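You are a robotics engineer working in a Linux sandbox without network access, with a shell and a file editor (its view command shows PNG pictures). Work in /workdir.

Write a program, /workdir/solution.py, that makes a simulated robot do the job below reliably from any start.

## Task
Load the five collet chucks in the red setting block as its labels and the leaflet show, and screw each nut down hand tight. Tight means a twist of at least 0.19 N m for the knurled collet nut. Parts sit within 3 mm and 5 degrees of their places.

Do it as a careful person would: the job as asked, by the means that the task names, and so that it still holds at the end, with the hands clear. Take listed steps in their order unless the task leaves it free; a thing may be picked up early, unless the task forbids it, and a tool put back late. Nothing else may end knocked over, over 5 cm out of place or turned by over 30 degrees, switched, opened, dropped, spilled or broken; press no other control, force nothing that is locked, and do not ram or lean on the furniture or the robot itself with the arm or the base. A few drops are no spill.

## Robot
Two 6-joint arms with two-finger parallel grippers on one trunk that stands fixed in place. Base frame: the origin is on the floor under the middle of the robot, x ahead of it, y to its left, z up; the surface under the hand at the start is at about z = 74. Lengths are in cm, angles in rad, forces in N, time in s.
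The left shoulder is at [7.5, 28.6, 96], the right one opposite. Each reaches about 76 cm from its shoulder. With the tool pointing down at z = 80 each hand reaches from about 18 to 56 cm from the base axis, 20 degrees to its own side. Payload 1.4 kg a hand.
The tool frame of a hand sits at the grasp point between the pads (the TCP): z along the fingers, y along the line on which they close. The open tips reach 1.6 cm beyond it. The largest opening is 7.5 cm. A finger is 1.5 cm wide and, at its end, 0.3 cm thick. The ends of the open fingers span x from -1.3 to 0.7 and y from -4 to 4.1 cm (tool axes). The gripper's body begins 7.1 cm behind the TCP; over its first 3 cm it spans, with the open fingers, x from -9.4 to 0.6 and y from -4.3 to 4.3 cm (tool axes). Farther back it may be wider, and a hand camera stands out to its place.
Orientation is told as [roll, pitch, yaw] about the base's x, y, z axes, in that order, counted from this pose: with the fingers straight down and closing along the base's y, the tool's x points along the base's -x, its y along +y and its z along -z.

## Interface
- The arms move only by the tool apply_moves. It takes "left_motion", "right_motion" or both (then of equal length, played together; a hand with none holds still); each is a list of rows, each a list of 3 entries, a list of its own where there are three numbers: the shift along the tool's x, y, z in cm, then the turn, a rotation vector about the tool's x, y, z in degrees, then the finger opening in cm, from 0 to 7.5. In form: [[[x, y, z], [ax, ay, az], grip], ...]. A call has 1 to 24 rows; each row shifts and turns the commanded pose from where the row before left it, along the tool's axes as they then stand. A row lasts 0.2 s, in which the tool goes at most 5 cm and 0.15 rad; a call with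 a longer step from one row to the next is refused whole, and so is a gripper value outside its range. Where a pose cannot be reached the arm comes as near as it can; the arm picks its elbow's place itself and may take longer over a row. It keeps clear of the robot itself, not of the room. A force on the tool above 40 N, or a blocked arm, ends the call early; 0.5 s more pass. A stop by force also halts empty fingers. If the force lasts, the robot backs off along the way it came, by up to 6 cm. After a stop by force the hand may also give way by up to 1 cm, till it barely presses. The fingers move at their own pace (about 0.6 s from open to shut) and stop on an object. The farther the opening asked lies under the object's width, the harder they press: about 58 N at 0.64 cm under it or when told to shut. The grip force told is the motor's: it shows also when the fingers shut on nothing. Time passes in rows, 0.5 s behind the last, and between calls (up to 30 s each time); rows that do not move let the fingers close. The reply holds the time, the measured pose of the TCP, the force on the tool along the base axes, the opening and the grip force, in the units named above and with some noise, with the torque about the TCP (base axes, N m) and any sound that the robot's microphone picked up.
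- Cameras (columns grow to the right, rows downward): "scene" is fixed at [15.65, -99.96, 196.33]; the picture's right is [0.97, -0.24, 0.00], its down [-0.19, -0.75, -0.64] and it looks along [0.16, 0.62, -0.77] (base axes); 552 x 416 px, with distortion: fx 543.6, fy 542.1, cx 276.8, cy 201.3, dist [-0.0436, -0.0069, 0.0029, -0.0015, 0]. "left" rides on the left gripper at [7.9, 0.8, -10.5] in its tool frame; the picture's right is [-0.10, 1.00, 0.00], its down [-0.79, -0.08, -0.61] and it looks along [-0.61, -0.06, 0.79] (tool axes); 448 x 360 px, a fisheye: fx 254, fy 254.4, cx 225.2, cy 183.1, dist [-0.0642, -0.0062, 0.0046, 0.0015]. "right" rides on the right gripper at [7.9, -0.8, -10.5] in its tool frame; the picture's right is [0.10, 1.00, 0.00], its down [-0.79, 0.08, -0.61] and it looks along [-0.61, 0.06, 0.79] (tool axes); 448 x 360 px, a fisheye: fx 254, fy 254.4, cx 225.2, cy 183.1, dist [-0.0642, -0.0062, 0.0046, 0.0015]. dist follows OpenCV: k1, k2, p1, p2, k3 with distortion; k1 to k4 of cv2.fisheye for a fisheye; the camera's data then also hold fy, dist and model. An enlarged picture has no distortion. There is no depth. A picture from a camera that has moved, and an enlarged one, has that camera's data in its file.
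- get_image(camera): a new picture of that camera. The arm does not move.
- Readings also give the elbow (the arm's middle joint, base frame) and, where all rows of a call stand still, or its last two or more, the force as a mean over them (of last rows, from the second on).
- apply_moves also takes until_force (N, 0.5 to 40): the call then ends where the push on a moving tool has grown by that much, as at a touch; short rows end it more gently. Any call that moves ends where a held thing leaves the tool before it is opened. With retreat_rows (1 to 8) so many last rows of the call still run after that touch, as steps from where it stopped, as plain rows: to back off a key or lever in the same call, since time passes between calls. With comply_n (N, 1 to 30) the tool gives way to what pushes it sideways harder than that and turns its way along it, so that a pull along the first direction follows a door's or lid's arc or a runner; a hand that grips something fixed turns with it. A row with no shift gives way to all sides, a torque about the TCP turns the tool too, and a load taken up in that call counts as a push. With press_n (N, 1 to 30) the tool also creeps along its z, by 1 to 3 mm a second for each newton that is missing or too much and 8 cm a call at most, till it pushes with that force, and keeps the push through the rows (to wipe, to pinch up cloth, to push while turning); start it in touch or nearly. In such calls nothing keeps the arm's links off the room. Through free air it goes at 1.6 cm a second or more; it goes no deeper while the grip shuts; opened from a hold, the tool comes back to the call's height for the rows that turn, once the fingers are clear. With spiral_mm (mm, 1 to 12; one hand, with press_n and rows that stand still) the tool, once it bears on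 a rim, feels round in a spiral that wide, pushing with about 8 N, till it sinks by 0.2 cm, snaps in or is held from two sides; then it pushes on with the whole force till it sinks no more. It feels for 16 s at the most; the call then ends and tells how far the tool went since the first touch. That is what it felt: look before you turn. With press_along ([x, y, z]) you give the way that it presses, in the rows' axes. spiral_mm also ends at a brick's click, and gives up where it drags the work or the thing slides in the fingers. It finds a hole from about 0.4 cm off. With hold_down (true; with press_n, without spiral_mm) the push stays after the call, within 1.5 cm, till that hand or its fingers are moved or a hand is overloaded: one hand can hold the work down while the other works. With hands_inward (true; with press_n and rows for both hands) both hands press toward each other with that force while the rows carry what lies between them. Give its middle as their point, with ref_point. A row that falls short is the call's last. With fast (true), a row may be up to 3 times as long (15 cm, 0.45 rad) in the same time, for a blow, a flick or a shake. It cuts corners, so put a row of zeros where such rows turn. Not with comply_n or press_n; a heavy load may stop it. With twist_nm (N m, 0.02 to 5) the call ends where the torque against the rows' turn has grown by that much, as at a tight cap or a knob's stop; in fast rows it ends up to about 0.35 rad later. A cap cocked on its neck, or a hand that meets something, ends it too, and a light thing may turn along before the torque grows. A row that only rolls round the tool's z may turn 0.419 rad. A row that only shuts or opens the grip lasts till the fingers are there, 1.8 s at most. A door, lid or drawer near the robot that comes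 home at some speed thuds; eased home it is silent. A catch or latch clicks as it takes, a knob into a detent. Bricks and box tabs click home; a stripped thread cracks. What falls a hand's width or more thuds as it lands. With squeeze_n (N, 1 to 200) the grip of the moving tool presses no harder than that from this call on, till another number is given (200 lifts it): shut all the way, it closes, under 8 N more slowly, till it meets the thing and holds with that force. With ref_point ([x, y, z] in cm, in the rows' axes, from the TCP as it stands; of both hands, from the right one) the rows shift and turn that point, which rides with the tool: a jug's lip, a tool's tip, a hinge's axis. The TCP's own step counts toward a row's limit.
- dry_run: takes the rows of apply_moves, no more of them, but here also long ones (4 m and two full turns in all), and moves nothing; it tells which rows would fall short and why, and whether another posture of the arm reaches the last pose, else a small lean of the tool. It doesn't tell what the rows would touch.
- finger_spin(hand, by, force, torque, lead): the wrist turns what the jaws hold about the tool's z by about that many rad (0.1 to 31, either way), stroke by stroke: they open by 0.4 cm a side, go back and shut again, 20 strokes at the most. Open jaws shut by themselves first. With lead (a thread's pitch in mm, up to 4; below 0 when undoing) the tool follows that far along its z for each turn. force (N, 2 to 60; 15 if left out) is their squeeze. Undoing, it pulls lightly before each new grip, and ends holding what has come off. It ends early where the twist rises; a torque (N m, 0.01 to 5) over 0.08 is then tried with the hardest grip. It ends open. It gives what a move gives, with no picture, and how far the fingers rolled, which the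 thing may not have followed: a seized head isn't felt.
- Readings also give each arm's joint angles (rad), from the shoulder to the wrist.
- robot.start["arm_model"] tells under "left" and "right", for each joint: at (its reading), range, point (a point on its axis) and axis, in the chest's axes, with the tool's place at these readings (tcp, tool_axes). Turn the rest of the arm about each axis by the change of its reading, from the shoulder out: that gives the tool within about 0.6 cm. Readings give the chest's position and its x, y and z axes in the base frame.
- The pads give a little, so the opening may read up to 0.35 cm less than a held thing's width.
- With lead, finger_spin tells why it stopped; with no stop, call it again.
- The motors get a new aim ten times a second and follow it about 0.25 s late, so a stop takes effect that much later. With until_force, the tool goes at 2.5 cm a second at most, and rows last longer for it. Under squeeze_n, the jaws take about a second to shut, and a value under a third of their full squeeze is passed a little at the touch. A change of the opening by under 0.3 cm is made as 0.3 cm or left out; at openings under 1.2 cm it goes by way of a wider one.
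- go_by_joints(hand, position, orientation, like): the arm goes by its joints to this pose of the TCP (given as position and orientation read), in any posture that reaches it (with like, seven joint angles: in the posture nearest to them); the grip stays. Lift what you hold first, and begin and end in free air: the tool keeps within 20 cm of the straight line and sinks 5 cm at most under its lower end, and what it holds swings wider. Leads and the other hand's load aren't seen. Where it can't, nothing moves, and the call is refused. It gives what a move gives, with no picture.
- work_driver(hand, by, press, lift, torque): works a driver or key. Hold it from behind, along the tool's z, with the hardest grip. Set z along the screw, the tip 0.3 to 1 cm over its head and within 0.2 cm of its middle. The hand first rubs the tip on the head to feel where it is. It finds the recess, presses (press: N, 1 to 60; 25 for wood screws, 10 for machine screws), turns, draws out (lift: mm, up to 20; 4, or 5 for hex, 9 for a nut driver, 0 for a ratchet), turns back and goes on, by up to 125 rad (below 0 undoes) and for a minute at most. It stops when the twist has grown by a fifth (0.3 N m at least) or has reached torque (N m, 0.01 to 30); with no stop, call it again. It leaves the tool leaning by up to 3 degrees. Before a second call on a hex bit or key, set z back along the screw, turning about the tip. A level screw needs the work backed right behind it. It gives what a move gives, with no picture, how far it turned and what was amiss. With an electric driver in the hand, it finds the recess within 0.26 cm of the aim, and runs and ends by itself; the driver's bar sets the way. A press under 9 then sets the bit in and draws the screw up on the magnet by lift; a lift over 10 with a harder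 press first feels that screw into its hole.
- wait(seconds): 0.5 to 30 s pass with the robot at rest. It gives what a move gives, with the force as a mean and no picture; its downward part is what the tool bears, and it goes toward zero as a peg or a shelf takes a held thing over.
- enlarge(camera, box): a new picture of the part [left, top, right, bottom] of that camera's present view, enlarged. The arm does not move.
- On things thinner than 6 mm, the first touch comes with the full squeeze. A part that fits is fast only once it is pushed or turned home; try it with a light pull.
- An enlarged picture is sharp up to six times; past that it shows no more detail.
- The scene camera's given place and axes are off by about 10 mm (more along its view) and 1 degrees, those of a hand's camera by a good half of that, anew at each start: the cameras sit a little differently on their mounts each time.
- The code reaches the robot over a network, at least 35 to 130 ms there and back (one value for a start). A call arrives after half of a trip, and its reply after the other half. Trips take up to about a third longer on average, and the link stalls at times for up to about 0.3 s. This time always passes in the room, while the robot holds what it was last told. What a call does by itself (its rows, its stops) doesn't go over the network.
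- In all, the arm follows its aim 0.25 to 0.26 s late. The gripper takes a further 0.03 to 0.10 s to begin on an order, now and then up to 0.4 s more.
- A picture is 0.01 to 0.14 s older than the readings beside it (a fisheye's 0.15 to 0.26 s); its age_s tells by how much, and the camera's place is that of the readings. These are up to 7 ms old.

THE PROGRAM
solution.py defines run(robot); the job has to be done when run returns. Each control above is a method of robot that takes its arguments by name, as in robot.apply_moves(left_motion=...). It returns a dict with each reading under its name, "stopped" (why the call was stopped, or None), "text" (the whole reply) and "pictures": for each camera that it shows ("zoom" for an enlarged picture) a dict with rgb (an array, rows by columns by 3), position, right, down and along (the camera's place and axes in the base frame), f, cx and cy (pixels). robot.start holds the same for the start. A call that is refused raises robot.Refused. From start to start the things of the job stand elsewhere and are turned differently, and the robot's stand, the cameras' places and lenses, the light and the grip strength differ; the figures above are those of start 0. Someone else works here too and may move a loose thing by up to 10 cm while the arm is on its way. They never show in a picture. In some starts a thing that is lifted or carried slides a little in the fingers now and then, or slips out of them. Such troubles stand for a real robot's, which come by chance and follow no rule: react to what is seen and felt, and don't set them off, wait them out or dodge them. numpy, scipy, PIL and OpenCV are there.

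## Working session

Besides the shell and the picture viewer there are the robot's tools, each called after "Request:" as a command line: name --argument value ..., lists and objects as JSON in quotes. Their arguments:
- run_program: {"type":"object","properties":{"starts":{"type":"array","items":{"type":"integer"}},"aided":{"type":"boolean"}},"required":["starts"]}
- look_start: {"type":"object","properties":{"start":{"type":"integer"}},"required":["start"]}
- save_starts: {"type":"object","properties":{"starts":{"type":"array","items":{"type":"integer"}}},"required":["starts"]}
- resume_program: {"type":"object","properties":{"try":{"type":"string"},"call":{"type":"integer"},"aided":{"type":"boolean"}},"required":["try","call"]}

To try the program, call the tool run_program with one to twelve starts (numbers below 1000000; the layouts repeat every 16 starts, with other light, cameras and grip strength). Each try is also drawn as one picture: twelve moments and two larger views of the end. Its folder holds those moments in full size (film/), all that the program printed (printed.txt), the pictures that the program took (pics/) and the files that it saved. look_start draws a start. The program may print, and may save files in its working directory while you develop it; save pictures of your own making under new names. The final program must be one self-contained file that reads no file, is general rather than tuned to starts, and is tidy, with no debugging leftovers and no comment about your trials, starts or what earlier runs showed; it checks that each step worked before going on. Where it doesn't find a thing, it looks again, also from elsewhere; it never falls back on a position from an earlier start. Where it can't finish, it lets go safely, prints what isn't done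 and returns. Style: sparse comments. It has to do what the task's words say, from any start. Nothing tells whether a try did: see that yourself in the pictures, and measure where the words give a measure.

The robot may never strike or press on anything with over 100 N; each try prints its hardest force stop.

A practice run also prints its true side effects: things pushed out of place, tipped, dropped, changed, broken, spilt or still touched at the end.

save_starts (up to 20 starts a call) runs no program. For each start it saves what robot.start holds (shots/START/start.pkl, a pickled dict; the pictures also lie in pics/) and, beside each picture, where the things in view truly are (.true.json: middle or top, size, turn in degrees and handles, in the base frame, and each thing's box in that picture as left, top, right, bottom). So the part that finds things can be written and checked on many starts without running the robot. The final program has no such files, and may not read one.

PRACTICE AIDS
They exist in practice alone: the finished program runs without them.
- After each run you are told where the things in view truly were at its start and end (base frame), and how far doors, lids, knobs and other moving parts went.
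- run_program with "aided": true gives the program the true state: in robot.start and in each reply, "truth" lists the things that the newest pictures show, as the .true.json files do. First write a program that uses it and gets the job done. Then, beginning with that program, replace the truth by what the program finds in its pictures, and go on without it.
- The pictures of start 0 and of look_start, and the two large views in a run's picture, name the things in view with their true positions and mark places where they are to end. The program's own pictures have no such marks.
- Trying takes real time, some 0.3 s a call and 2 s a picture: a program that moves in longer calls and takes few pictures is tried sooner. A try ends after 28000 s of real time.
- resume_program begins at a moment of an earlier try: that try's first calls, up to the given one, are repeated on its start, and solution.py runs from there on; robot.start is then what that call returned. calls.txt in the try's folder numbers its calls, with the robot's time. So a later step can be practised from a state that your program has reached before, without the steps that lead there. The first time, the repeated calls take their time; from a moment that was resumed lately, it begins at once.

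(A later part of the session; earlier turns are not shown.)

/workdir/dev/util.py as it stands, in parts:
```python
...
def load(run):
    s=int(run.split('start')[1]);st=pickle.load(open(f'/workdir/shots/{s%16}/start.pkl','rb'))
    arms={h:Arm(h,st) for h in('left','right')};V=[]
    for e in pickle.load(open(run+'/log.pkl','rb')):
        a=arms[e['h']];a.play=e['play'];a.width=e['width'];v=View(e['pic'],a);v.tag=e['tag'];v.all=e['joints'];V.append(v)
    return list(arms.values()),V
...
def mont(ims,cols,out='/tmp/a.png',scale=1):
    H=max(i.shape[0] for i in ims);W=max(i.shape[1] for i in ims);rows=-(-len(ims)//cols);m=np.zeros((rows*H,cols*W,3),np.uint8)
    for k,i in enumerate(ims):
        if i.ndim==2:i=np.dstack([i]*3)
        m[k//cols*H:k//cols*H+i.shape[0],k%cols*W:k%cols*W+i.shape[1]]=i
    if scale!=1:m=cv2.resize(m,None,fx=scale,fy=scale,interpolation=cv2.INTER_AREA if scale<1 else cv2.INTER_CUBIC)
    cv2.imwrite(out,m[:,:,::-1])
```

```bash
cd /workdir; ls dev dev/src runs; wc -l dev/src/*
```

```text
dev:
__pycache__
build.py
fitk.py
fitk2.py
kin0.py
linkfit.py
pick_survey.py
sfm.py
sol.py
src
t_cal.py
util.py
x_data.py
x_geo.py

dev/src:
00_head.py
10_arm.py
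20_view.py
30_calib.py
50_body.py
60_survey.py

runs:
002_start0
003_start0
004_start0
004_start1
004_start2
004_start3
005_start0
005_start1
005_start11
005_start13
005_start2
005_start3
005_start4
005_start5
005_start6
005_start7
005_start8
005_start9
006_start0
006_start1
   99 dev/src/00_head.py
  100 dev/src/10_arm.py
   56 dev/src/20_view.py
  186 dev/src/30_calib.py
   93 dev/src/50_body.py
   17 dev/src/60_survey.py
  551 total
```

```bash
cd /workdir/dev; cat src/00_head.py src/10_arm.py src/20_view.py
```

```text
"""Loads five collet chucks in the setting block: chucks, collets, cutters, then nuts. Units: cm, rad, N."""
import itertools
from dataclasses import dataclass, field

import cv2
import numpy as np
import scipy.sparse as sparse
from scipy import ndimage
from scipy.spatial.transform import Rotation

cv2.setNumThreads(1)
X, Y, Z = np.eye(3)
DOWN = np.diag([-1.0, 1.0, -1.0])


class Trouble(Exception):
    """A step did not work out."""


# ---------------------------------------------------------------- geometry

def unit(v):
    v = np.asarray(v, float)
    return v / (np.linalg.norm(v, axis=-1, keepdims=True) + 1e-12)


def norm(v):
    return np.linalg.norm(v, axis=-1)


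def skew(v):
    v = np.asarray(v, float)
    k = np.zeros(v.shape[:-1] + (3, 3))
    k[..., 0, 1], k[..., 0, 2], k[..., 1, 2] = -v[..., 2], v[..., 1], -v[..., 0]
    return k - np.swapaxes(k, -1, -2)


def turn(v):
    v = np.asarray(v, float)
    a = norm(v)[..., None, None]
    k = skew(unit(v))
    return np.eye(3) + np.sin(a) * k + (1 - np.cos(a)) * (k @ k)


def about(axis, angle):
    return turn(np.multiply.outer(angle, axis))


def turn_vector(rot):
    return Rotation.from_matrix(rot).as_rotvec()


def turn_between(a, b):
    c = np.cross(a, b)
    return turn(unit(c) * np.arctan2(norm(c), np.dot(a, b)))


def frame(rot=np.eye(3), pos=(0, 0, 0)):
    rot, pos = np.asarray(rot, float), np.asarray(pos, float)
    m = np.zeros(np.broadcast_shapes(rot.shape[:-2], pos.shape[:-1]) + (4, 4))
    m[..., :3, :3], m[..., :3, 3], m[..., 3, 3] = rot, pos, 1
    return m


def inverse(m):
    rot = np.swapaxes(m[..., :3, :3], -1, -2)
    return frame(rot, -(rot @ m[..., :3, 3:])[..., 0])


def carry(m, points):
    return np.asarray(points, float) @ np.swapaxes(m[..., :3, :3], -1, -2) + m[..., None, :3, 3]


def shifted(m, by):
    return frame(m[..., :3, :3], m[..., :3, 3] + by)


def swung(m, rot, centre):
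    return frame(rot, centre - rot @ centre) @ m


def nudge(v):
    return frame(turn(v[3:]), v[:3])


def blend(a, b, steps):
    t = np.linspace(0, 1, steps + 1)[1:, None]
    rot = a[:3, :3] @ turn(t * turn_vector(a[:3, :3].T @ b[:3, :3]))
    return frame(rot, a[:3, 3] + t * (b[:3, 3] - a[:3, 3]))


def wrap(angle, period=2 * np.pi):
    return (angle + period / 2) % period - period / 2


def heading(v):
    return np.arctan2(v[..., 1], v[..., 0])


# ---------------------------------------------------------------- arm model

UPPER, FORE, WRIST, BEND = 26.4, 25.214, 7.407, 0.2405
TIP = np.array([4.4, 0.0, 16.62])
LOW = np.array([-2.5, -1.53, BEND + 0.2, -1.535, -1.535, -2.059])
HIGH = np.array([2.5, 2.05, 3.05, 1.535, 1.535, 2.059])
PLAY = np.radians([0.125, 0, 0, 0, 0.055, 0.027])
SAG = np.radians([0, 0.052, 0.04, 0.37, 1.0, 0])
MASSES = (1.25, 0.85, 0.45, 0.35, 0.5)


class Arm:
    """Kinematics of one arm, and what has been learnt about the errors of its readings."""

    def __init__(self, name, start):
        self.name, self.side = name, 1 if name == "left" else -1
        self.base = np.array([6.0, 30.0 * self.side, 96.0])
        self.offsets, self.play, self.sag = np.zeros(6), np.zeros(6), SAG.copy()
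        self.read = self.pose_in(start)
        self.given_mount = inverse(self.read) @ camera_pose(start["pictures"][name])
        self.mount = self.given_mount.copy()
        self.joints = self.inverse(self.read)[0]
        self.width, self.grip = start[name + "_width"], 7.5
        self.load = None

    def pose_in(self, reply):
        rot = Rotation.from_euler("xyz", reply[self.name + "_orientation"]).as_matrix()
        return frame(rot @ DOWN, reply[self.name + "_position"])

    def chain(self, q):
        """Points on the six joints, their axes and the tool's pose."""
        q0, q1, q2, q3, q4, q5 = np.moveaxis(q, -1, 0)
        yaw = about(Z, q0)
        out, side = yaw[..., 0], yaw[..., 1]

        def link(pitch):
            return np.sin(pitch)[..., None] * out + np.cos(pitch)[..., None] * Z

        p1 = self.base + 2 * out
        p2 = p1 + UPPER * link(q1)
        p3 = p2 + FORE * link(q1 + q2 - BEND)
        p4 = p3 + WRIST * link(q1 + q2 + q3)
        wrist = yaw @ about(Y, q1 + q2 + q3)
        rot = wrist @ about(X, -q4) @ about(Z, q5)
        points = np.stack([p1 - 2 * out, p1, p2, p3, p4, p4], -2)
        axes = np.stack([yaw[..., 2], side, side, side, -wrist[..., 0], rot[..., 2]], -2)
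        return points, axes, frame(rot, p4 + rot @ TIP)

    def forward(self, q):
        return self.chain(q)[2]

    def inverse(self, pose):
        """Joint angles for a pose, and their least distance from a limit (below 0: out of reach)."""
        rot = pose[..., :3, :3]
        w = pose[..., :3, 3] - rot @ TIP - self.base
        q0 = heading(w)
        m = about(Z, -q0) @ rot
        q4 = np.arcsin(np.clip(m[..., 1, 2], -1, 1))
        pitch = np.arctan2(m[..., 0, 2], m[..., 2, 2]) % (2 * np.pi)
        r = norm(w[..., :2]) - 2 - WRIST * np.sin(pitch)
        z = w[..., 2] - WRIST * np.cos(pitch)
        c = (r * r + z * z - UPPER ** 2 - FORE ** 2) / (2 * UPPER * FORE)
        elbow = np.arccos(np.clip(c, -1, 1))
        q1 = np.arctan2(r, z) - np.arctan2(FORE * np.sin(elbow), UPPER + FORE * np.cos(elbow))
        q = np.stack([q0, q1, elbow + BEND, pitch - q1 - elbow - BEND, q4, np.arctan2(m[..., 1, 0], m[..., 1, 1])], -1)
        return q, self.room(q)

    def room(self, q):
        q = q - self.offsets
        return np.minimum(q - LOW, HIGH - q).min(-1)

    def torques(self, q):
        p, axes, tool = self.chain(q)
        centres = [(p[..., k, :] + p[..., k + 1, :]) / 2 for k in (1, 2, 3)]
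        centres += [p[..., 4, :] + d * tool[..., :3, 2] for d in (3, 8)]
        total = np.zeros(np.shape(q))
        for k, (centre, mass) in enumerate(zip(centres, MASSES)):
            moment = (np.cross(centre[..., None, :] - p, -0.0981 * mass * Z) * axes).sum(-1)
            total[..., :k + 2] += moment[..., :k + 2]
        return total

    def bias(self, q):
        return self.offsets + self.sag * self.torques(q)

    def follow(self, q):
        self.play = np.clip(self.play - (q - self.joints), -PLAY, PLAY)
        self.joints = q

    def true_joints(self, q=None, play=None):
        q, play = (self.joints, self.play) if q is None else (q, play)
        return q + self.bias(q) + play

    @property
    def tool(self):
        return self.forward(self.true_joints())

    def camera(self, q=None, play=None):
        return self.forward(self.true_joints(q, play)) @ self.mount


# ---------------------------------------------------------------- pictures

def camera_pose(picture):
    u, _, vt = np.linalg.svd(np.array([picture["right"], picture["down"], picture["along"]], float).T)
    return frame(u @ vt, picture["position"])


class View:
    """An enlarged picture of a hand's camera, with the best known pose of that camera."""

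    def __init__(self, picture, arm):
        self.rgb, self.f = np.ascontiguousarray(picture["rgb"]), float(picture["f"])
        self.centre = np.array([picture["cx"], picture["cy"]], float) - 0.5
        self.size = np.array(self.rgb.shape[1::-1])
        self.arm, self.width = arm, arm.width
        self.joints = arm.inverse(camera_pose(picture) @ inverse(arm.given_mount))[0]
        self.play = arm.play.copy()
        self.pose = arm.camera(self.joints, self.play)

    @property
    def eye(self):
        return self.pose[:3, 3]

    @property
    def tool(self):
        return self.pose @ inverse(self.arm.mount)

    def project(self, points):
        c = (points - self.eye) @ self.pose[:3, :3]
        return c[..., :2] / np.maximum(c[..., 2:], 0.5) * self.f + self.centre

    def inside(self, uv, border=2):
        return ((uv >= border) & (uv <= self.size - 1 - border)).all(-1)

    def own_rays(self, uv):
        d = (np.asarray(uv, float) - self.centre) / self.f
        return unit(np.concatenate([d, np.ones(d.shape[:-1] + (1,))], -1))

    def rays(self, uv):
        return self.own_rays(uv) @ self.pose[:3, :3].T


def sample(image, uv):
    flat = np.ascontiguousarray(uv, np.float32).reshape(-1, 2)
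    rows = np.resize(flat, (len(flat) // 1024 + 1, 1024, 2))
    out = cv2.remap(image, rows, None, cv2.INTER_LINEAR, borderMode=cv2.BORDER_REPLICATE)
    return out.reshape(-1, *image.shape[2:])[:len(flat)].reshape(uv.shape[:-1] + image.shape[2:])


def fisheye_pixels(lens, rays):
    r = norm(rays[..., :2]) + 1e-9
    a = np.arctan2(r, rays[..., 2])
    bent = a * (1 + sum(k * a ** (2 * i + 2) for i, k in enumerate(lens["dist"])))
    return rays[..., :2] * (bent / r)[..., None] * [lens["f"], lens["fy"]] + [lens["cx"], lens["cy"]]
```

```bash
cd /workdir/dev; cat src/30_calib.py src/50_body.py src/60_survey.py; cat x_geo.py util.py build.py
```

```text
# ---------------------------------------------------------------- calibration

FACINGS = (np.array([[0.0, -1, 0], [-1, 0, 0], [0, 0, -1]]).T,
           np.array([[0.0, -1, 0], [-0.42, 0, -0.907], [0.907, 0, -0.42]]).T)
FINGERTIP = np.array([0.62, 0.14, 1.55])
ARM_SPREAD = np.r_[np.radians([1.5, 0.5, 0.7, 2, 2, 3]), [0.55] * 3, np.radians([0.6] * 3), np.radians([0.02, 0.02, 0.15, 0.5])]
VIEW_SPREAD = np.r_[[0.025] * 3, [0.001] * 3]


def finger_mask(views):
    """What stays dark in all pictures of one camera."""
    bright = np.sort([v.rgb.max(-1) for v in views], axis=0)[-2:].mean(0)
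    return bright, (np.percentile(bright[-100:], 12) + np.median(bright[:200])) / 2


def fingertips(views):
    """Pixels of the two open fingers' ends."""
    bright, level = finger_mask(views)
    fine = cv2.resize(bright.astype(np.float32), None, fx=4, fy=4, interpolation=cv2.INTER_CUBIC) < level
    labels = ndimage.label(fine)[0]
    tips = []
    for side in (-1, 1):
        v = views[0]
        root = v.project(carry(v.tool, [[0, side * 5.2, -4.0]])[0])
        rows, cols = np.nonzero(labels == labels[int(root[1] * 4), int(root[0] * 4)])
        own = np.sign(cols - fine.shape[1] / 2) == side
        top = own & (rows < rows[own].min() + 6)
        tips.append((np.array([cols[top].mean(), rows[own].min()]) + 0.5) / 4 - 0.5)
    return np.array(tips)


def features(view, mask):
    """Upright SIFT features of the picture as seen square on to the bench, and to the leaflet."""
    sift = cv2.SIFT_create(nfeatures=700, contrastThreshold=0.012, enable_precise_upscale=True)
    grey = cv2.cvtColor(view.rgb, cv2.COLOR_RGB2GRAY)
    own = np.array([[view.f, 0, view.centre[0]], [0, view.f, view.centre[1]], [0, 0, 1]])
    out = []
    for facing, f in zip(FACINGS, (190, 215)):
        lens = np.array([[f, 0, 300], [0, f, 300], [0, 0, 1.0]])
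        back = own @ view.pose[:3, :3].T @ facing @ np.linalg.inv(lens)
        u, v = np.meshgrid(np.arange(600.0), np.arange(600.0))
        ahead = back[2, 0] * u + back[2, 1] * v + back[2, 2] > 0.2
        flags = cv2.INTER_LINEAR | cv2.WARP_INVERSE_MAP
        seen = ((cv2.warpPerspective(mask, back, (600, 600), flags=flags) > 250) & ahead).astype(np.uint8)
        left, top, wide, high = cv2.boundingRect(seen)
        rays, codes = np.zeros((0, 3)), np.zeros((0, 128), np.float32)
        if min(wide, high) > 30:
            part = np.s_[top:top + high, left:left + wide]
            flat = cv2.warpPerspective(grey, back, (600, 600), flags=flags, borderMode=cv2.BORDER_REPLICATE)[part]
            flat = cv2.GaussianBlur(flat, (0, 0), 0.5)
            points = {k.pt: cv2.KeyPoint(*k.pt, k.size, 0, k.response, k.octave)
                      for k in sift.detect(flat, seen[part]) if k.size < 9}
            if points:
                points, codes = sift.compute(flat, list(points.values()))
                rays = unit(np.array([(k.pt[0] + left, k.pt[1] + top, 1) for k in points]) @ (np.linalg.inv(own) @ back).T)
                codes = np.sqrt(codes / (codes.sum(1, keepdims=True) + 1e-9))
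        out.append((rays, codes))
    return out


def pair_up(a, b, view_a, view_b, slack):
    """Indices of features that look alike and whose rays nearly meet ahead of both cameras."""
    if min(len(a[0]), len(b[0])) < 5:
        return []
    ra, rb = a[0] @ view_a.pose[:3, :3].T, b[0] @ view_b.pose[:3, :3].T
    base = unit(view_b.eye - view_a.eye)
    likeness = a[1] @ b[1].T
    likeness[abs(unit(np.cross(ra, base)) @ rb.T) > slack] = 0
    likeness[(ra @ base)[:, None] < (rb @ base)[None] - slack] = 0
    rows, best = np.arange(len(ra)), likeness.argmax(1)
    first, mutual = likeness[rows, best], likeness.argmax(0)[best] == rows
    likeness[rows, best] = 0
    good = mutual & (first > 0.89) & (1 - first < 0.6 * (1 - np.maximum(likeness.max(1), 0.8)))
    return list(zip(rows[good], best[good]))


def find_tracks(views, found, slack):
    """Rows of (track, view) and the rays that go with them."""
    parent = {}

    def root(node):
        while parent.setdefault(node, node) != node:
            node = parent[node]
        return node

    for (i, j), k in itertools.product(itertools.combinations(range(len(views)), 2), range(len(FACINGS))):
        pairs = pair_up(found[i][k], found[j][k], views[i], views[j], slack)
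        for a, b in pairs if len(pairs) > 3 else ():
            parent[root((i, k, a))] = root((j, k, b))
    groups = {}
    for node in list(parent):
        groups.setdefault(root(node), []).append(node)
    groups = [g for g in groups.values() if len({n[0] for n in g}) == len(g)]
    index = np.array([(t, n[0]) for t, g in enumerate(groups) for n in g]).reshape(-1, 2)
    return index[:, 0], index[:, 1], np.array([found[i][k][0][a] for g in groups for i, k, a in g])


def across(rays):
    first = unit(np.cross(rays, Y))
    return np.stack([first, np.cross(rays, first)], -2)


def camera_rates(view):
    """How the camera moves, in its own axes, with each unknown of its arm."""
    arm = view.arm
    points, axes, _ = arm.chain(arm.true_joints(view.joints, view.play))
    rot = view.pose[:3, :3]
    joints = np.vstack([(np.cross(axes, view.eye - points) @ rot).T, (axes @ rot).T])
    return np.hstack([joints, np.eye(6), (joints * arm.torques(view.joints))[:, 1:5]])


def adjust(views, arms, tracks, tips, scales):
    """Bundle adjustment over the arms' joint offsets, sag and camera mounts; gives the points that fit."""
    point, shot, rays = tracks
    n, m, size = len(views), point.max() + 1, len(ARM_SPREAD)
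    planes, loose = across(rays), np.zeros((n, 6))
    spread = np.r_[np.tile(ARM_SPREAD, 2), np.tile(VIEW_SPREAD, n)]
    for view in views:
        view.pose = view.arm.camera(view.joints, view.play)
    poses = np.array([v.pose for v in views])[shot]
    world = (poses[:, :3, :3] @ rays[..., None])[..., 0]
    flat = np.eye(3) - world[:, :, None] * world[:, None, :]
    lhs, rhs = np.zeros((m, 3, 3)) + 1e-4 * np.eye(3), np.zeros((m, 3, 1)) + 1e-4 * np.array([[55], [0], [76]])
    np.add.at(lhs, point, flat)
    np.add.at(rhs, point, flat @ poses[:, :3, 3:])
    cloud = np.linalg.solve(lhs, rhs)[..., 0]
    for scale in scales:
        poses = np.array([v.pose for v in views])[shot]
        back = np.swapaxes(poses[:, :3, :3], 1, 2)
        seen = (back @ (cloud[point] - poses[:, :3, 3])[..., None])[..., 0]
        far, way = norm(seen), unit(seen)
        error = (planes @ way[..., None])[..., 0]
        good = (norm(error) < 5 * scale) & (far > 10) & (far < 130) & ((way * rays).sum(1) > 0.5)
        weight = good / np.sqrt(1 + (norm(error) / scale) ** 2) / scale
        rate = planes @ (np.eye(3) - way[:, :, None] * way[:, None, :]) * (weight / far)[:, None, None]
        by_point = rate @ back
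        values = np.concatenate([-rate, rate @ skew(seen), by_point], 2)
        columns = np.hstack([6 * shot[:, None] + np.arange(6), 6 * n + 3 * point[:, None] + np.arange(3)])
        jac = sparse.csr_matrix((values.ravel(), np.repeat(columns, 2, 0).ravel(), np.arange(0, values.size + 1, 9)),
                                shape=(2 * len(point), 6 * n + 3 * m))
        hess, grad = (jac.T @ jac).tocsr(), jac.T @ (error * weight[:, None]).ravel()
        blocks = np.zeros((m, 3, 3)) + 1e-2 * np.eye(3)
        np.add.at(blocks, point, np.swapaxes(by_point, 1, 2) @ by_point)
        soft = sparse.bsr_matrix((np.linalg.inv(blocks), np.arange(m), np.arange(m + 1))).tocsr()
        mixed = hess[:6 * n, 6 * n:]
        chain = np.hstack([np.zeros((6 * n, 2 * size)), np.eye(6 * n)])
        for i, view in enumerate(views):
            chain[6 * i:6 * i + 6, size * arms.index(view.arm):][:, :size] = camera_rates(view)
        lhs = chain.T @ (hess[:6 * n, :6 * n] - mixed @ soft @ mixed.T).toarray() @ chain + np.diag(spread ** -2)
        state = []
        for arm in arms:
            off = inverse(arm.given_mount) @ arm.mount
            state += [arm.offsets, off[:3, 3], turn_vector(off[:3, :3]), (arm.sag - SAG)[1:5]]
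        rhs = chain.T @ (grad[:6 * n] - mixed @ (soft @ grad[6 * n:])) + np.concatenate(state + [loose.ravel()]) / spread ** 2
        for k, arm in enumerate(arms):
            part = slice(size * k + 6, size * k + 12)
            for side, ray in zip((-1, 1), tips[arm]):
                tip = carry(inverse(arm.mount), [(FINGERTIP + 3.75 * Y) * [1, side, 1]])[0]
                rows = across(ray) @ np.hstack([-np.eye(3), skew(tip)]) / 0.03
                lhs[part, part] += rows.T @ rows
                rhs[part] += rows.T @ (across(ray) @ tip / 0.03)
        step = -np.linalg.solve(lhs, rhs)
        cloud -= (soft @ (grad[6 * n:] + mixed.T @ (chain @ step))).reshape(-1, 3)
        loose += step[2 * size:].reshape(-1, 6)
        for arm, part in zip(arms, step[:2 * size].reshape(2, -1)):
            arm.offsets, arm.mount = arm.offsets + part[:6], arm.mount @ nudge(part[6:12])
            arm.sag[1:5] += part[12:]
        for view, extra in zip(views, loose):
            view.pose = view.arm.camera(view.joints, view.play) @ nudge(extra)
    fits = np.bincount(point, good & (norm(error) < 2 * scales[-1]), m) >= 3
    return cloud[fits]


def calibrate(views, arms):
    """Learns the errors of both arms from overlapping pictures; gives a cloud of points of the scene."""
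    masks, tips = {}, {}
    for arm in arms:
        own = [v for v in views if v.arm is arm]
        bright, level = finger_mask(own)
        masks[arm] = cv2.erode(np.uint8(bright > level) * 255, np.ones((11, 11), np.uint8), borderValue=0)
        tips[arm] = own[0].own_rays(fingertips(own))
    found = [features(v, masks[v.arm]) for v in views]
    adjust(views, arms, find_tracks(views, found, 0.16), tips, np.repeat([0.05, 0.025, 0.012, 0.006, 0.003], 3))
    return adjust(views, arms, find_tracks(views, found, 0.012), tips, np.repeat([0.004, 0.002, 0.0012], 3))


# ---------------------------------------------------------------- moving and looking

WIDE = (76, 0, 374, 230)


def row_lengths(poses):
    step = inverse(poses[:-1]) @ poses[1:]
    return np.maximum(norm(step[:, :3, 3]) / 4.6, norm(turn_vector(step[:, :3, :3])) / 0.138)


class Body:
    """The robot's controls, in terms of true poses."""

    def __init__(self, robot):
        self.robot, self.reply = robot, robot.start
        self.arms = [Arm(name, robot.start) for name in ("left", "right")]
        self.lens = {arm: robot.start["pictures"][arm.name] for arm in self.arms}

    def other(self, arm):
        return self.arms[arm is self.arms[0]]

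    def take(self, reply):
        self.reply = reply
        for arm in self.arms:
            arm.read = arm.pose_in(reply)
            arm.follow(arm.inverse(arm.read)[0])
            arm.width = reply[arm.name + "_width"]
        return reply

    def wait(self, seconds=0.5):
        return self.take(self.robot.wait(seconds=seconds))

    @staticmethod
    def paced(arm, way, speed, count=None):
        """Joint readings to aim at, one a row, along a list of true joint angles; it starts and ends gently."""
        q = np.vstack([arm.true_joints()] + list(way))
        q = np.vstack([np.linspace(a, b, 8, endpoint=False) for a, b in zip(q[:-1], q[1:])] + [q[-1:]])
        along = np.r_[0, np.cumsum(row_lengths(arm.forward(q)) + 1e-7)]
        count = count or int(np.ceil(along[-1] / speed + (1.5 if along[-1] > speed / 2 else 0)))
        steps = np.ones(count)
        steps[[0, -1]] = 0.4 if count > 2 else 1
        at = np.cumsum(steps) / steps.sum() * along[-1]
        q = np.stack([np.interp(at, along, column) for column in q.T], -1)
        return q - arm.bias(q) - arm.play

    def drive(self, ways, speed=0.95, **options):
        """Runs the arms through lists of true joint angles; gives the reason if it was stopped."""
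        count = max(len(self.paced(arm, way, speed)) for arm, way in ways.items())
        aims = {arm: self.paced(arm, way, speed, count) for arm, way in ways.items()}
        rows = {}
        for arm, q in aims.items():
            poses = arm.forward(np.vstack([arm.joints, q]))
            rows[arm] = [[m[:3, 3].tolist(), np.degrees(turn_vector(m[:3, :3])).tolist(), arm.grip]
                         for m in inverse(poses[:-1]) @ poses[1:]]
        for first in range(0, count, 24):
            part = slice(first, first + 24)
            reply = self.robot.apply_moves(**{arm.name + "_motion": rows[arm][part] for arm in rows}, **options)
            if not reply["stopped"] and count > 3:
                for arm in aims:
                    for q in aims[arm][part][:-1]:
                        arm.follow(q)
            if self.take(reply)["stopped"]:
                return reply["stopped"]
        return None

    def set_grip(self, arm, width, **options):
        arm.grip = float(np.clip(width, 0, 7.5))
        return self.take(self.robot.apply_moves(**{arm.name + "_motion": [[[0, 0, 0], [0, 0, 0], arm.grip]]}, **options))

    def look(self, arm, box=WIDE):
        return View(self.robot.enlarge(camera=arm.name, box=list(box))["pictures"]["zoom"], arm)

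    def look_at(self, arm, points, margin=1.0):
        """The sharpest picture that shows these points with a margin round them."""
        lens, c = self.lens[arm], carry(inverse(arm.camera()), np.reshape(points, (-1, 3)))
        flat, pad = c[:, :2] / np.maximum(c[:, 2:], 1), margin / max(c[:, 2].min(), 1)
        low, high = flat.min(0) - pad, flat.max(0) + pad
        middle, half = (low + high) / 2, max((high - low).max() / 2, 0.15)
        size = np.array(lens["rgb"].shape[1::-1])
        aim = np.clip(fisheye_pixels(lens, np.r_[middle, 1.0]), 12, size - 12)
        box = None
        for reach in np.linspace(8, 190, 92):
            box = np.r_[np.maximum(aim - reach, 0), np.minimum(aim + reach, size)]
            corners = np.array([box[[i, j]] for i in (0, 2) for j in (1, 3)])
            spans = cv2.fisheye.undistortPoints(
                corners[None], np.array([[lens["f"], 0, lens["cx"]], [0, lens["fy"], lens["cy"]], [0, 0, 1]]),
                np.asarray(lens["dist"], float))[0]
            got = np.ptp(spans, axis=0).max() / 2
            if got >= half + abs((spans.min(0) + spans.max(0)) / 2 - middle).max():
                break
        return self.look(arm, np.round(box).astype(int).tolist())


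# ---------------------------------------------------------------- survey

MIRROR = np.array([-1, 1, 1, 1, -1, -1])
SURVEY = np.array([
    [-0.59, 0.16, 1.81, 0.70, -0.57, -1.72], [-0.46, 0.44, 1.50, 1.03, 0.06, -1.73],
    [-0.49, -0.37, 1.75, 1.31, 0.54, -1.21], [-1.10, -0.11, 2.20, 1.37, 0.53, 0.20],
    [-0.54, 0.58, 1.20, 1.24, -0.23, 1.26], [-0.07, 0.05, 2.04, 0.51, 0.22, 1.25],
    [0.22, 0.17, 1.52, 1.19, 0.13, 1.90], [0.72, -0.73, 2.38, 0.89, -0.27, 1.71],
    [0.65, 0.55, 1.15, 1.14, -0.45, 1.55], [0.60, 0.27, 1.07, 1.30, -0.49, -0.01],
    [0.88, 0.00, 2.02, 1.30, -0.62, -0.18], [0.34, 0.26, 1.64, 1.19, -0.46, -1.76]])
PARK = np.array([0.55, -0.55, 2.0, 1.35, 0.0, 0.0])


def own_side(arm, q):
    return q if arm.side > 0 else q * MIRROR


def run(robot):
    import pickle,time
    t0=time.time()
    b=Body(robot);L,R=b.arms;log=[];views=[]
    def keep(v,tag):
        v.tag=tag;v.tools={a.name:(a.tool,a.width) for a in b.arms}
        log.append(dict(h=v.arm.name,tag=tag,rgb=v.rgb,f=v.f,centre=v.centre,pose=v.pose.copy(),joints=v.joints,play=v.play,tools=v.tools));return v
    b.drive({R:[own_side(R,PARK)]})
    for ql,qr in zip(SURVEY,SURVEY[::-1]):
        b.drive({L:[ql],R:[qr*MIRROR]})
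        for a in b.arms: views.append(b.look(a))
    calibrate(views,b.arms)
    for v in views: keep(v,'survey')
    b.drive({R:[own_side(R,PARK)]});b.drive({L:[PARK]})
    rng=np.random.default_rng(0)
    PTS=np.array([[0,4,1.6],[0,-4,1.6],[-9.4,4.3,-7],[-9.4,-4.3,-7],[9.5,0,-9],[-4.3,0,-17],[-4.3,0,-24]])
    def pick(a,target,dirn,dist,avoid=None):
        q=own_side(a,rng.uniform([-1.5,-0.9,0.6,-1,-1.3,-1.9],[1.2,1.4,2.9,1.45,1.3,1.9],(150000,6)))
        M=a.forward(q);P=carry(M,PTS);C=M@a.mount;c=np.einsum('ni,nij->nj',target-C[:,:3,3],C[:,:3,:3])
        ok=(P[...,2].min(1)>88.5)&(P[...,0].max(1)<58)&(P[...,0].min(1)>14)&(c[:,2]>1)&(abs(c[:,0]/c[:,2])<.3)&(c[:,1]/c[:,2]<-.3)&(c[:,1]/c[:,2]>-.6)
        if avoid is not None: ok&=(norm(P[:,:,None]-avoid).min((1,2))>11)
        cost=norm(C[:,:3,3]-(target+unit(dirn)*dist))+1e3*~ok
        for i in np.argsort(cost)[:50]:
            Pm=carry(a.forward(np.linspace(a.true_joints(),q[i],15)),PTS)
            if Pm[...,2].min()>88 and Pm[...,0].max()<60 and (avoid is None or norm(Pm[:,:,None]-avoid).min()>9): return q[i]
    th=robot.start['truth']
    def shoot(a,name,c,size,dirs):
        for d in dirs:
            q=pick(a,c,np.array(d,float),20)
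            if q is None: continue
            b.drive({a:[q]});b.wait();keep(b.look_at(a,[c],size),name)
    if th[0]['centre'][0]<27:
        shoot(R,'lycollet',np.array([57.3,-30.6,74.9]),2.2,[(-.5,.3,1),(-.5,-1,.8),(-1,0,.7)])
        shoot(R,'nut',np.array([61.3,-29.7,75.1]),2.2,[(-.1,-.2,1)])
        shoot(R,'collet',np.array([29.9,-43.1,75.8]),2.2,[(0,0,1),(1,.5,.6),(0,1,.6)])
        for y in (-33.4,-37.4,-41.4,-45.3,-49.3):
            shoot(R,'cutter',np.array([47.5,y,79.5]),5.5,[(-1,0,.5)]);keep(b.look_at(R,[[47.5,y,81.5]],2.8),'cuttertop')
        shoot(R,'stand',np.array([45,-41,76.]),11,[(0,0,1),(-1,-1,1)])
        b.drive({R:[own_side(R,PARK)]})
        shoot(L,'chuck',np.array([42.7,.8,76.2]),6.8,[(0,0,1),(-1,1,1.2),(-1,-1,1)])
        keep(b.look_at(L,[[39.5,-2.6,76.2]],2.6),'nose')
        shoot(L,'chuck',np.array([28.1,-1.7,75.9]),6.8,[(0,0,1),(1,1,1)])
        keep(b.look_at(L,[[31,2,77.2]],2.6),'nose')
        shoot(L,'pocket',np.array([50,3,81.]),3,[(0,0,1),(-1,0,1),(0,1,.7)])
    else:
        shoot(L,'standing',np.array([32.7,33.1,84.5]),3.5,[(0,0,1),(1,-1,.4),(0,1,.4),(1,1,.5),(-1,-1,.5)])
        shoot(R,'lycollet',np.array([45.3,-23.6,75]),2.2,[(-.3,0,1),(-1,0,.7),(0,-1,.7)])
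        b.drive({L:[PARK]})
        for w,yaw,pit in [(7.5,0,0),(7.5,1.57,0),(2,1.57,0),(2,0.8,0),(2,0,0),(2,-.7,0)]:
            M=frame(about(Z,yaw)@DOWN,[33,-17,97]);q,room=R.inverse(M);R.grip=w
            if room<0: print('noroom',yaw);continue
            b.drive({R:[q]})
            if w==7.5 and yaw==0:
                ql=pick(L,np.array([36,-17,102.]),np.array([0,1,0]),33,carry(M,PTS));b.drive({L:[ql]})
            b.wait();keep(b.look_at(L,carry(R.tool,[[0,0,-8]]),13),'hand');keep(b.look_at(L,carry(R.tool,[[-3,0,-3]]),6.5),'hand')
    pickle.dump((log,{a.name:(a.offsets,a.mount,a.sag) for a in b.arms}),open('geo.pkl','wb'))
import pickle,json,glob,os
os.environ['OMP_NUM_THREADS']='1';os.environ['OPENBLAS_NUM_THREADS']='1'
from sol import *
np.set_printoptions(precision=2,suppress=True,linewidth=200)
def load(run):
    s=int(run.split('start')[1]);st=pickle.load(open(f'/workdir/shots/{s%16}/start.pkl','rb'))
    arms={h:Arm(h,st) for h in('left','right')};V=[]
    for e in pickle.load(open(run+'/log.pkl','rb')):
        a=arms[e['h']];a.play=e['play'];a.width=e['width'];v=View(e['pic'],a);v.tag=e['tag'];v.all=e['joints'];V.append(v)
    return list(arms.values()),V
def truth(s):
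    th={}
    for f in glob.glob(f'/workdir/shots/{s%16}/pics/*.true.json'):
        for t in json.load(open(f))['things']: th[(t['name'],tuple(t['centre']))]=t
    return list(th.values())
def mont(ims,cols,out='/tmp/a.png',scale=1):
    H=max(i.shape[0] for i in ims);W=max(i.shape[1] for i in ims);rows=-(-len(ims)//cols);m=np.zeros((rows*H,cols*W,3),np.uint8)
    for k,i in enumerate(ims):
        if i.ndim==2:i=np.dstack([i]*3)
        m[k//cols*H:k//cols*H+i.shape[0],k%cols*W:k%cols*W+i.shape[1]]=i
    if scale!=1:m=cv2.resize(m,None,fx=scale,fy=scale,interpolation=cv2.INTER_AREA if scale<1 else cv2.INTER_CUBIC)
    cv2.imwrite(out,m[:,:,::-1])
import glob,sys
def text(extra=()):
    return ''.join(open(f).read() for f in sorted(glob.glob('/workdir/dev/src/*.py')))+''.join('\n\n'+open(f).read() for f in extra)
if __name__=='__main__':
    open('/workdir/dev/sol.py','w').write(text())
    open('/workdir/solution.py','w').write(text(sys.argv[1:]).rstrip()+'\n')
```

```bash
cd /workdir/dev; cat > g1.py <<'E'
from util import *
for s in (0,1):
    log,cal=pickle.load(open(f'/workdir/runs/006_start{s}/geo.pkl','rb'))
    for i,e in enumerate(log):
        if e['tag']!='survey': print(s,i,e['h'],e['tag'],e['rgb'].shape,round(e['f']),e['pose'][:3,3])
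log,cal=pickle.load(open(f'/workdir/runs/006_start0/geo.pkl','rb'))
L=[e for e in log if e['tag']!='survey']
mont([e['rgb'] for e in L if e['tag'] in('chuck','nose','pocket')],4,'/tmp/a.png')
mont([e['rgb'] for e in L if e['tag'] in('lycollet','nut','collet','stand')],4,'/tmp/b.png')
E
python3 g1.py
```

```text
0 24 right lycollet (448, 448, 3) 1343 [ 43.09 -19.04  97.73]
0 25 right lycollet (448, 448, 3) 1273 [ 42.34 -48.57  97.6 ]
0 26 right lycollet (448, 448, 3) 1279 [ 32.3  -31.4   92.42]
0 27 right nut (448, 448, 3) 1273 [ 44.89 -38.52 103.2 ]
0 28 right collet (448, 448, 3) 1311 [ 31.44 -40.   102.45]
0 29 right collet (448, 448, 3) 1255 [ 34.91 -35.25  98.97]
0 30 right collet (448, 448, 3) 1227 [ 22.67 -27.51  94.58]
0 31 right cutter (448, 448, 3) 729 [ 25.17 -30.35  94.22]
0 32 right cuttertop (448, 448, 3) 1259 [ 25.17 -30.35  94.22]
0 33 right cutter (448, 448, 3) 632 [ 30.47 -36.69  94.97]
0 34 right cuttertop (448, 448, 3) 1275 [ 30.47 -36.69  94.97]
0 35 right cutter (448, 448, 3) 726 [ 28.95 -42.55  97.01]
0 36 right cuttertop (448, 448, 3) 1289 [ 28.95 -42.55  97.01]
0 37 right cutter (448, 448, 3) 830 [ 22.42 -47.01  93.49]
0 38 right cuttertop (448, 448, 3) 1315 [ 22.42 -47.01  93.49]
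0 39 right cutter (448, 448, 3) 668 [ 33.51 -49.23  97.  ]
0 40 right cuttertop (448, 448, 3) 1299 [ 33.51 -49.23  97.  ]
0 41 right stand (448, 448, 3) 373 [ 43.5  -37.85 103.51]
0 42 right stand (448, 448, 3) 408 [ 26.9  -51.14  95.64]
0 43 left chuck (448, 448, 3) 628 [ 40.43   5.71 104.22]
0 44 left chuck (448, 448, 3) 718 [26.37 17.76 93.92]
0 45 left chuck (448, 448, 3) 770 [19.29 -4.8  96.86]
0 46 left nose (448, 448, 3) 1229 [19.29 -4.8  96.86]
0 47 left chuck (448, 448, 3) 597 [ 34.15  -0.12 103.15]
0 48 left chuck (448, 448, 3) 616 [38.92 13.38 95.5 ]
0 49 left nose (448, 448, 3) 1229 [38.92 13.38 95.5 ]
0 50 left pocket (448, 448, 3) 1242 [ 43.3    4.2  106.01]
0 51 left pocket (448, 448, 3) 1072 [34.18  2.25 91.54]
0 52 left pocket (448, 448, 3) 1295 [40.28 24.52 98.12]
1 24 left standing (448, 448, 3) 872 [ 32.16  30.02 103.71]
1 25 left standing (448, 448, 3) 987 [29.55 18.71 99.18]
1 26 left standing (448, 448, 3) 764 [34.08 45.17 96.14]
1 27 left standing (448, 448, 3) 528 [28.51 42.93 92.99]
1 28 left standing (448, 448, 3) 1014 [ 23.94  23.95 100.53]
1 29 right lycollet (448, 448, 3) 1319 [ 39.18 -27.41 103.67]
1 30 right lycollet (448, 448, 3) 1315 [ 20.21 -19.14  94.  ]
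1 31 right lycollet (448, 448, 3) 1370 [ 46.68 -43.66  96.96]
1 32 left hand (448, 448, 3) 198 [ 37.15  12.75 102.77]
1 33 left hand (448, 448, 3) 684 [ 37.15  12.75 102.77]
1 34 left hand (448, 448, 3) 198 [ 37.14  12.73 102.75]
1 35 left hand (448, 448, 3) 672 [ 37.14  12.73 102.75]
1 36 left hand (448, 448, 3) 198 [ 37.12  12.73 102.74]
1 37 left hand (448, 448, 3) 672 [ 37.12  12.73 102.74]
1 38 left hand (448, 448, 3) 198 [ 37.11  12.7  102.72]
1 39 left hand (448, 448, 3) 613 [ 37.11  12.7  102.72]
1 40 left hand (448, 448, 3) 198 [ 37.08  12.72 102.71]
1 41 left hand (448, 448, 3) 655 [ 37.08  12.72 102.71]
1 42 left hand (448, 448, 3) 198 [ 37.09  12.73 102.7 ]
1 43 left hand (448, 448, 3) 745 [ 37.09  12.73 102.7 ]
```

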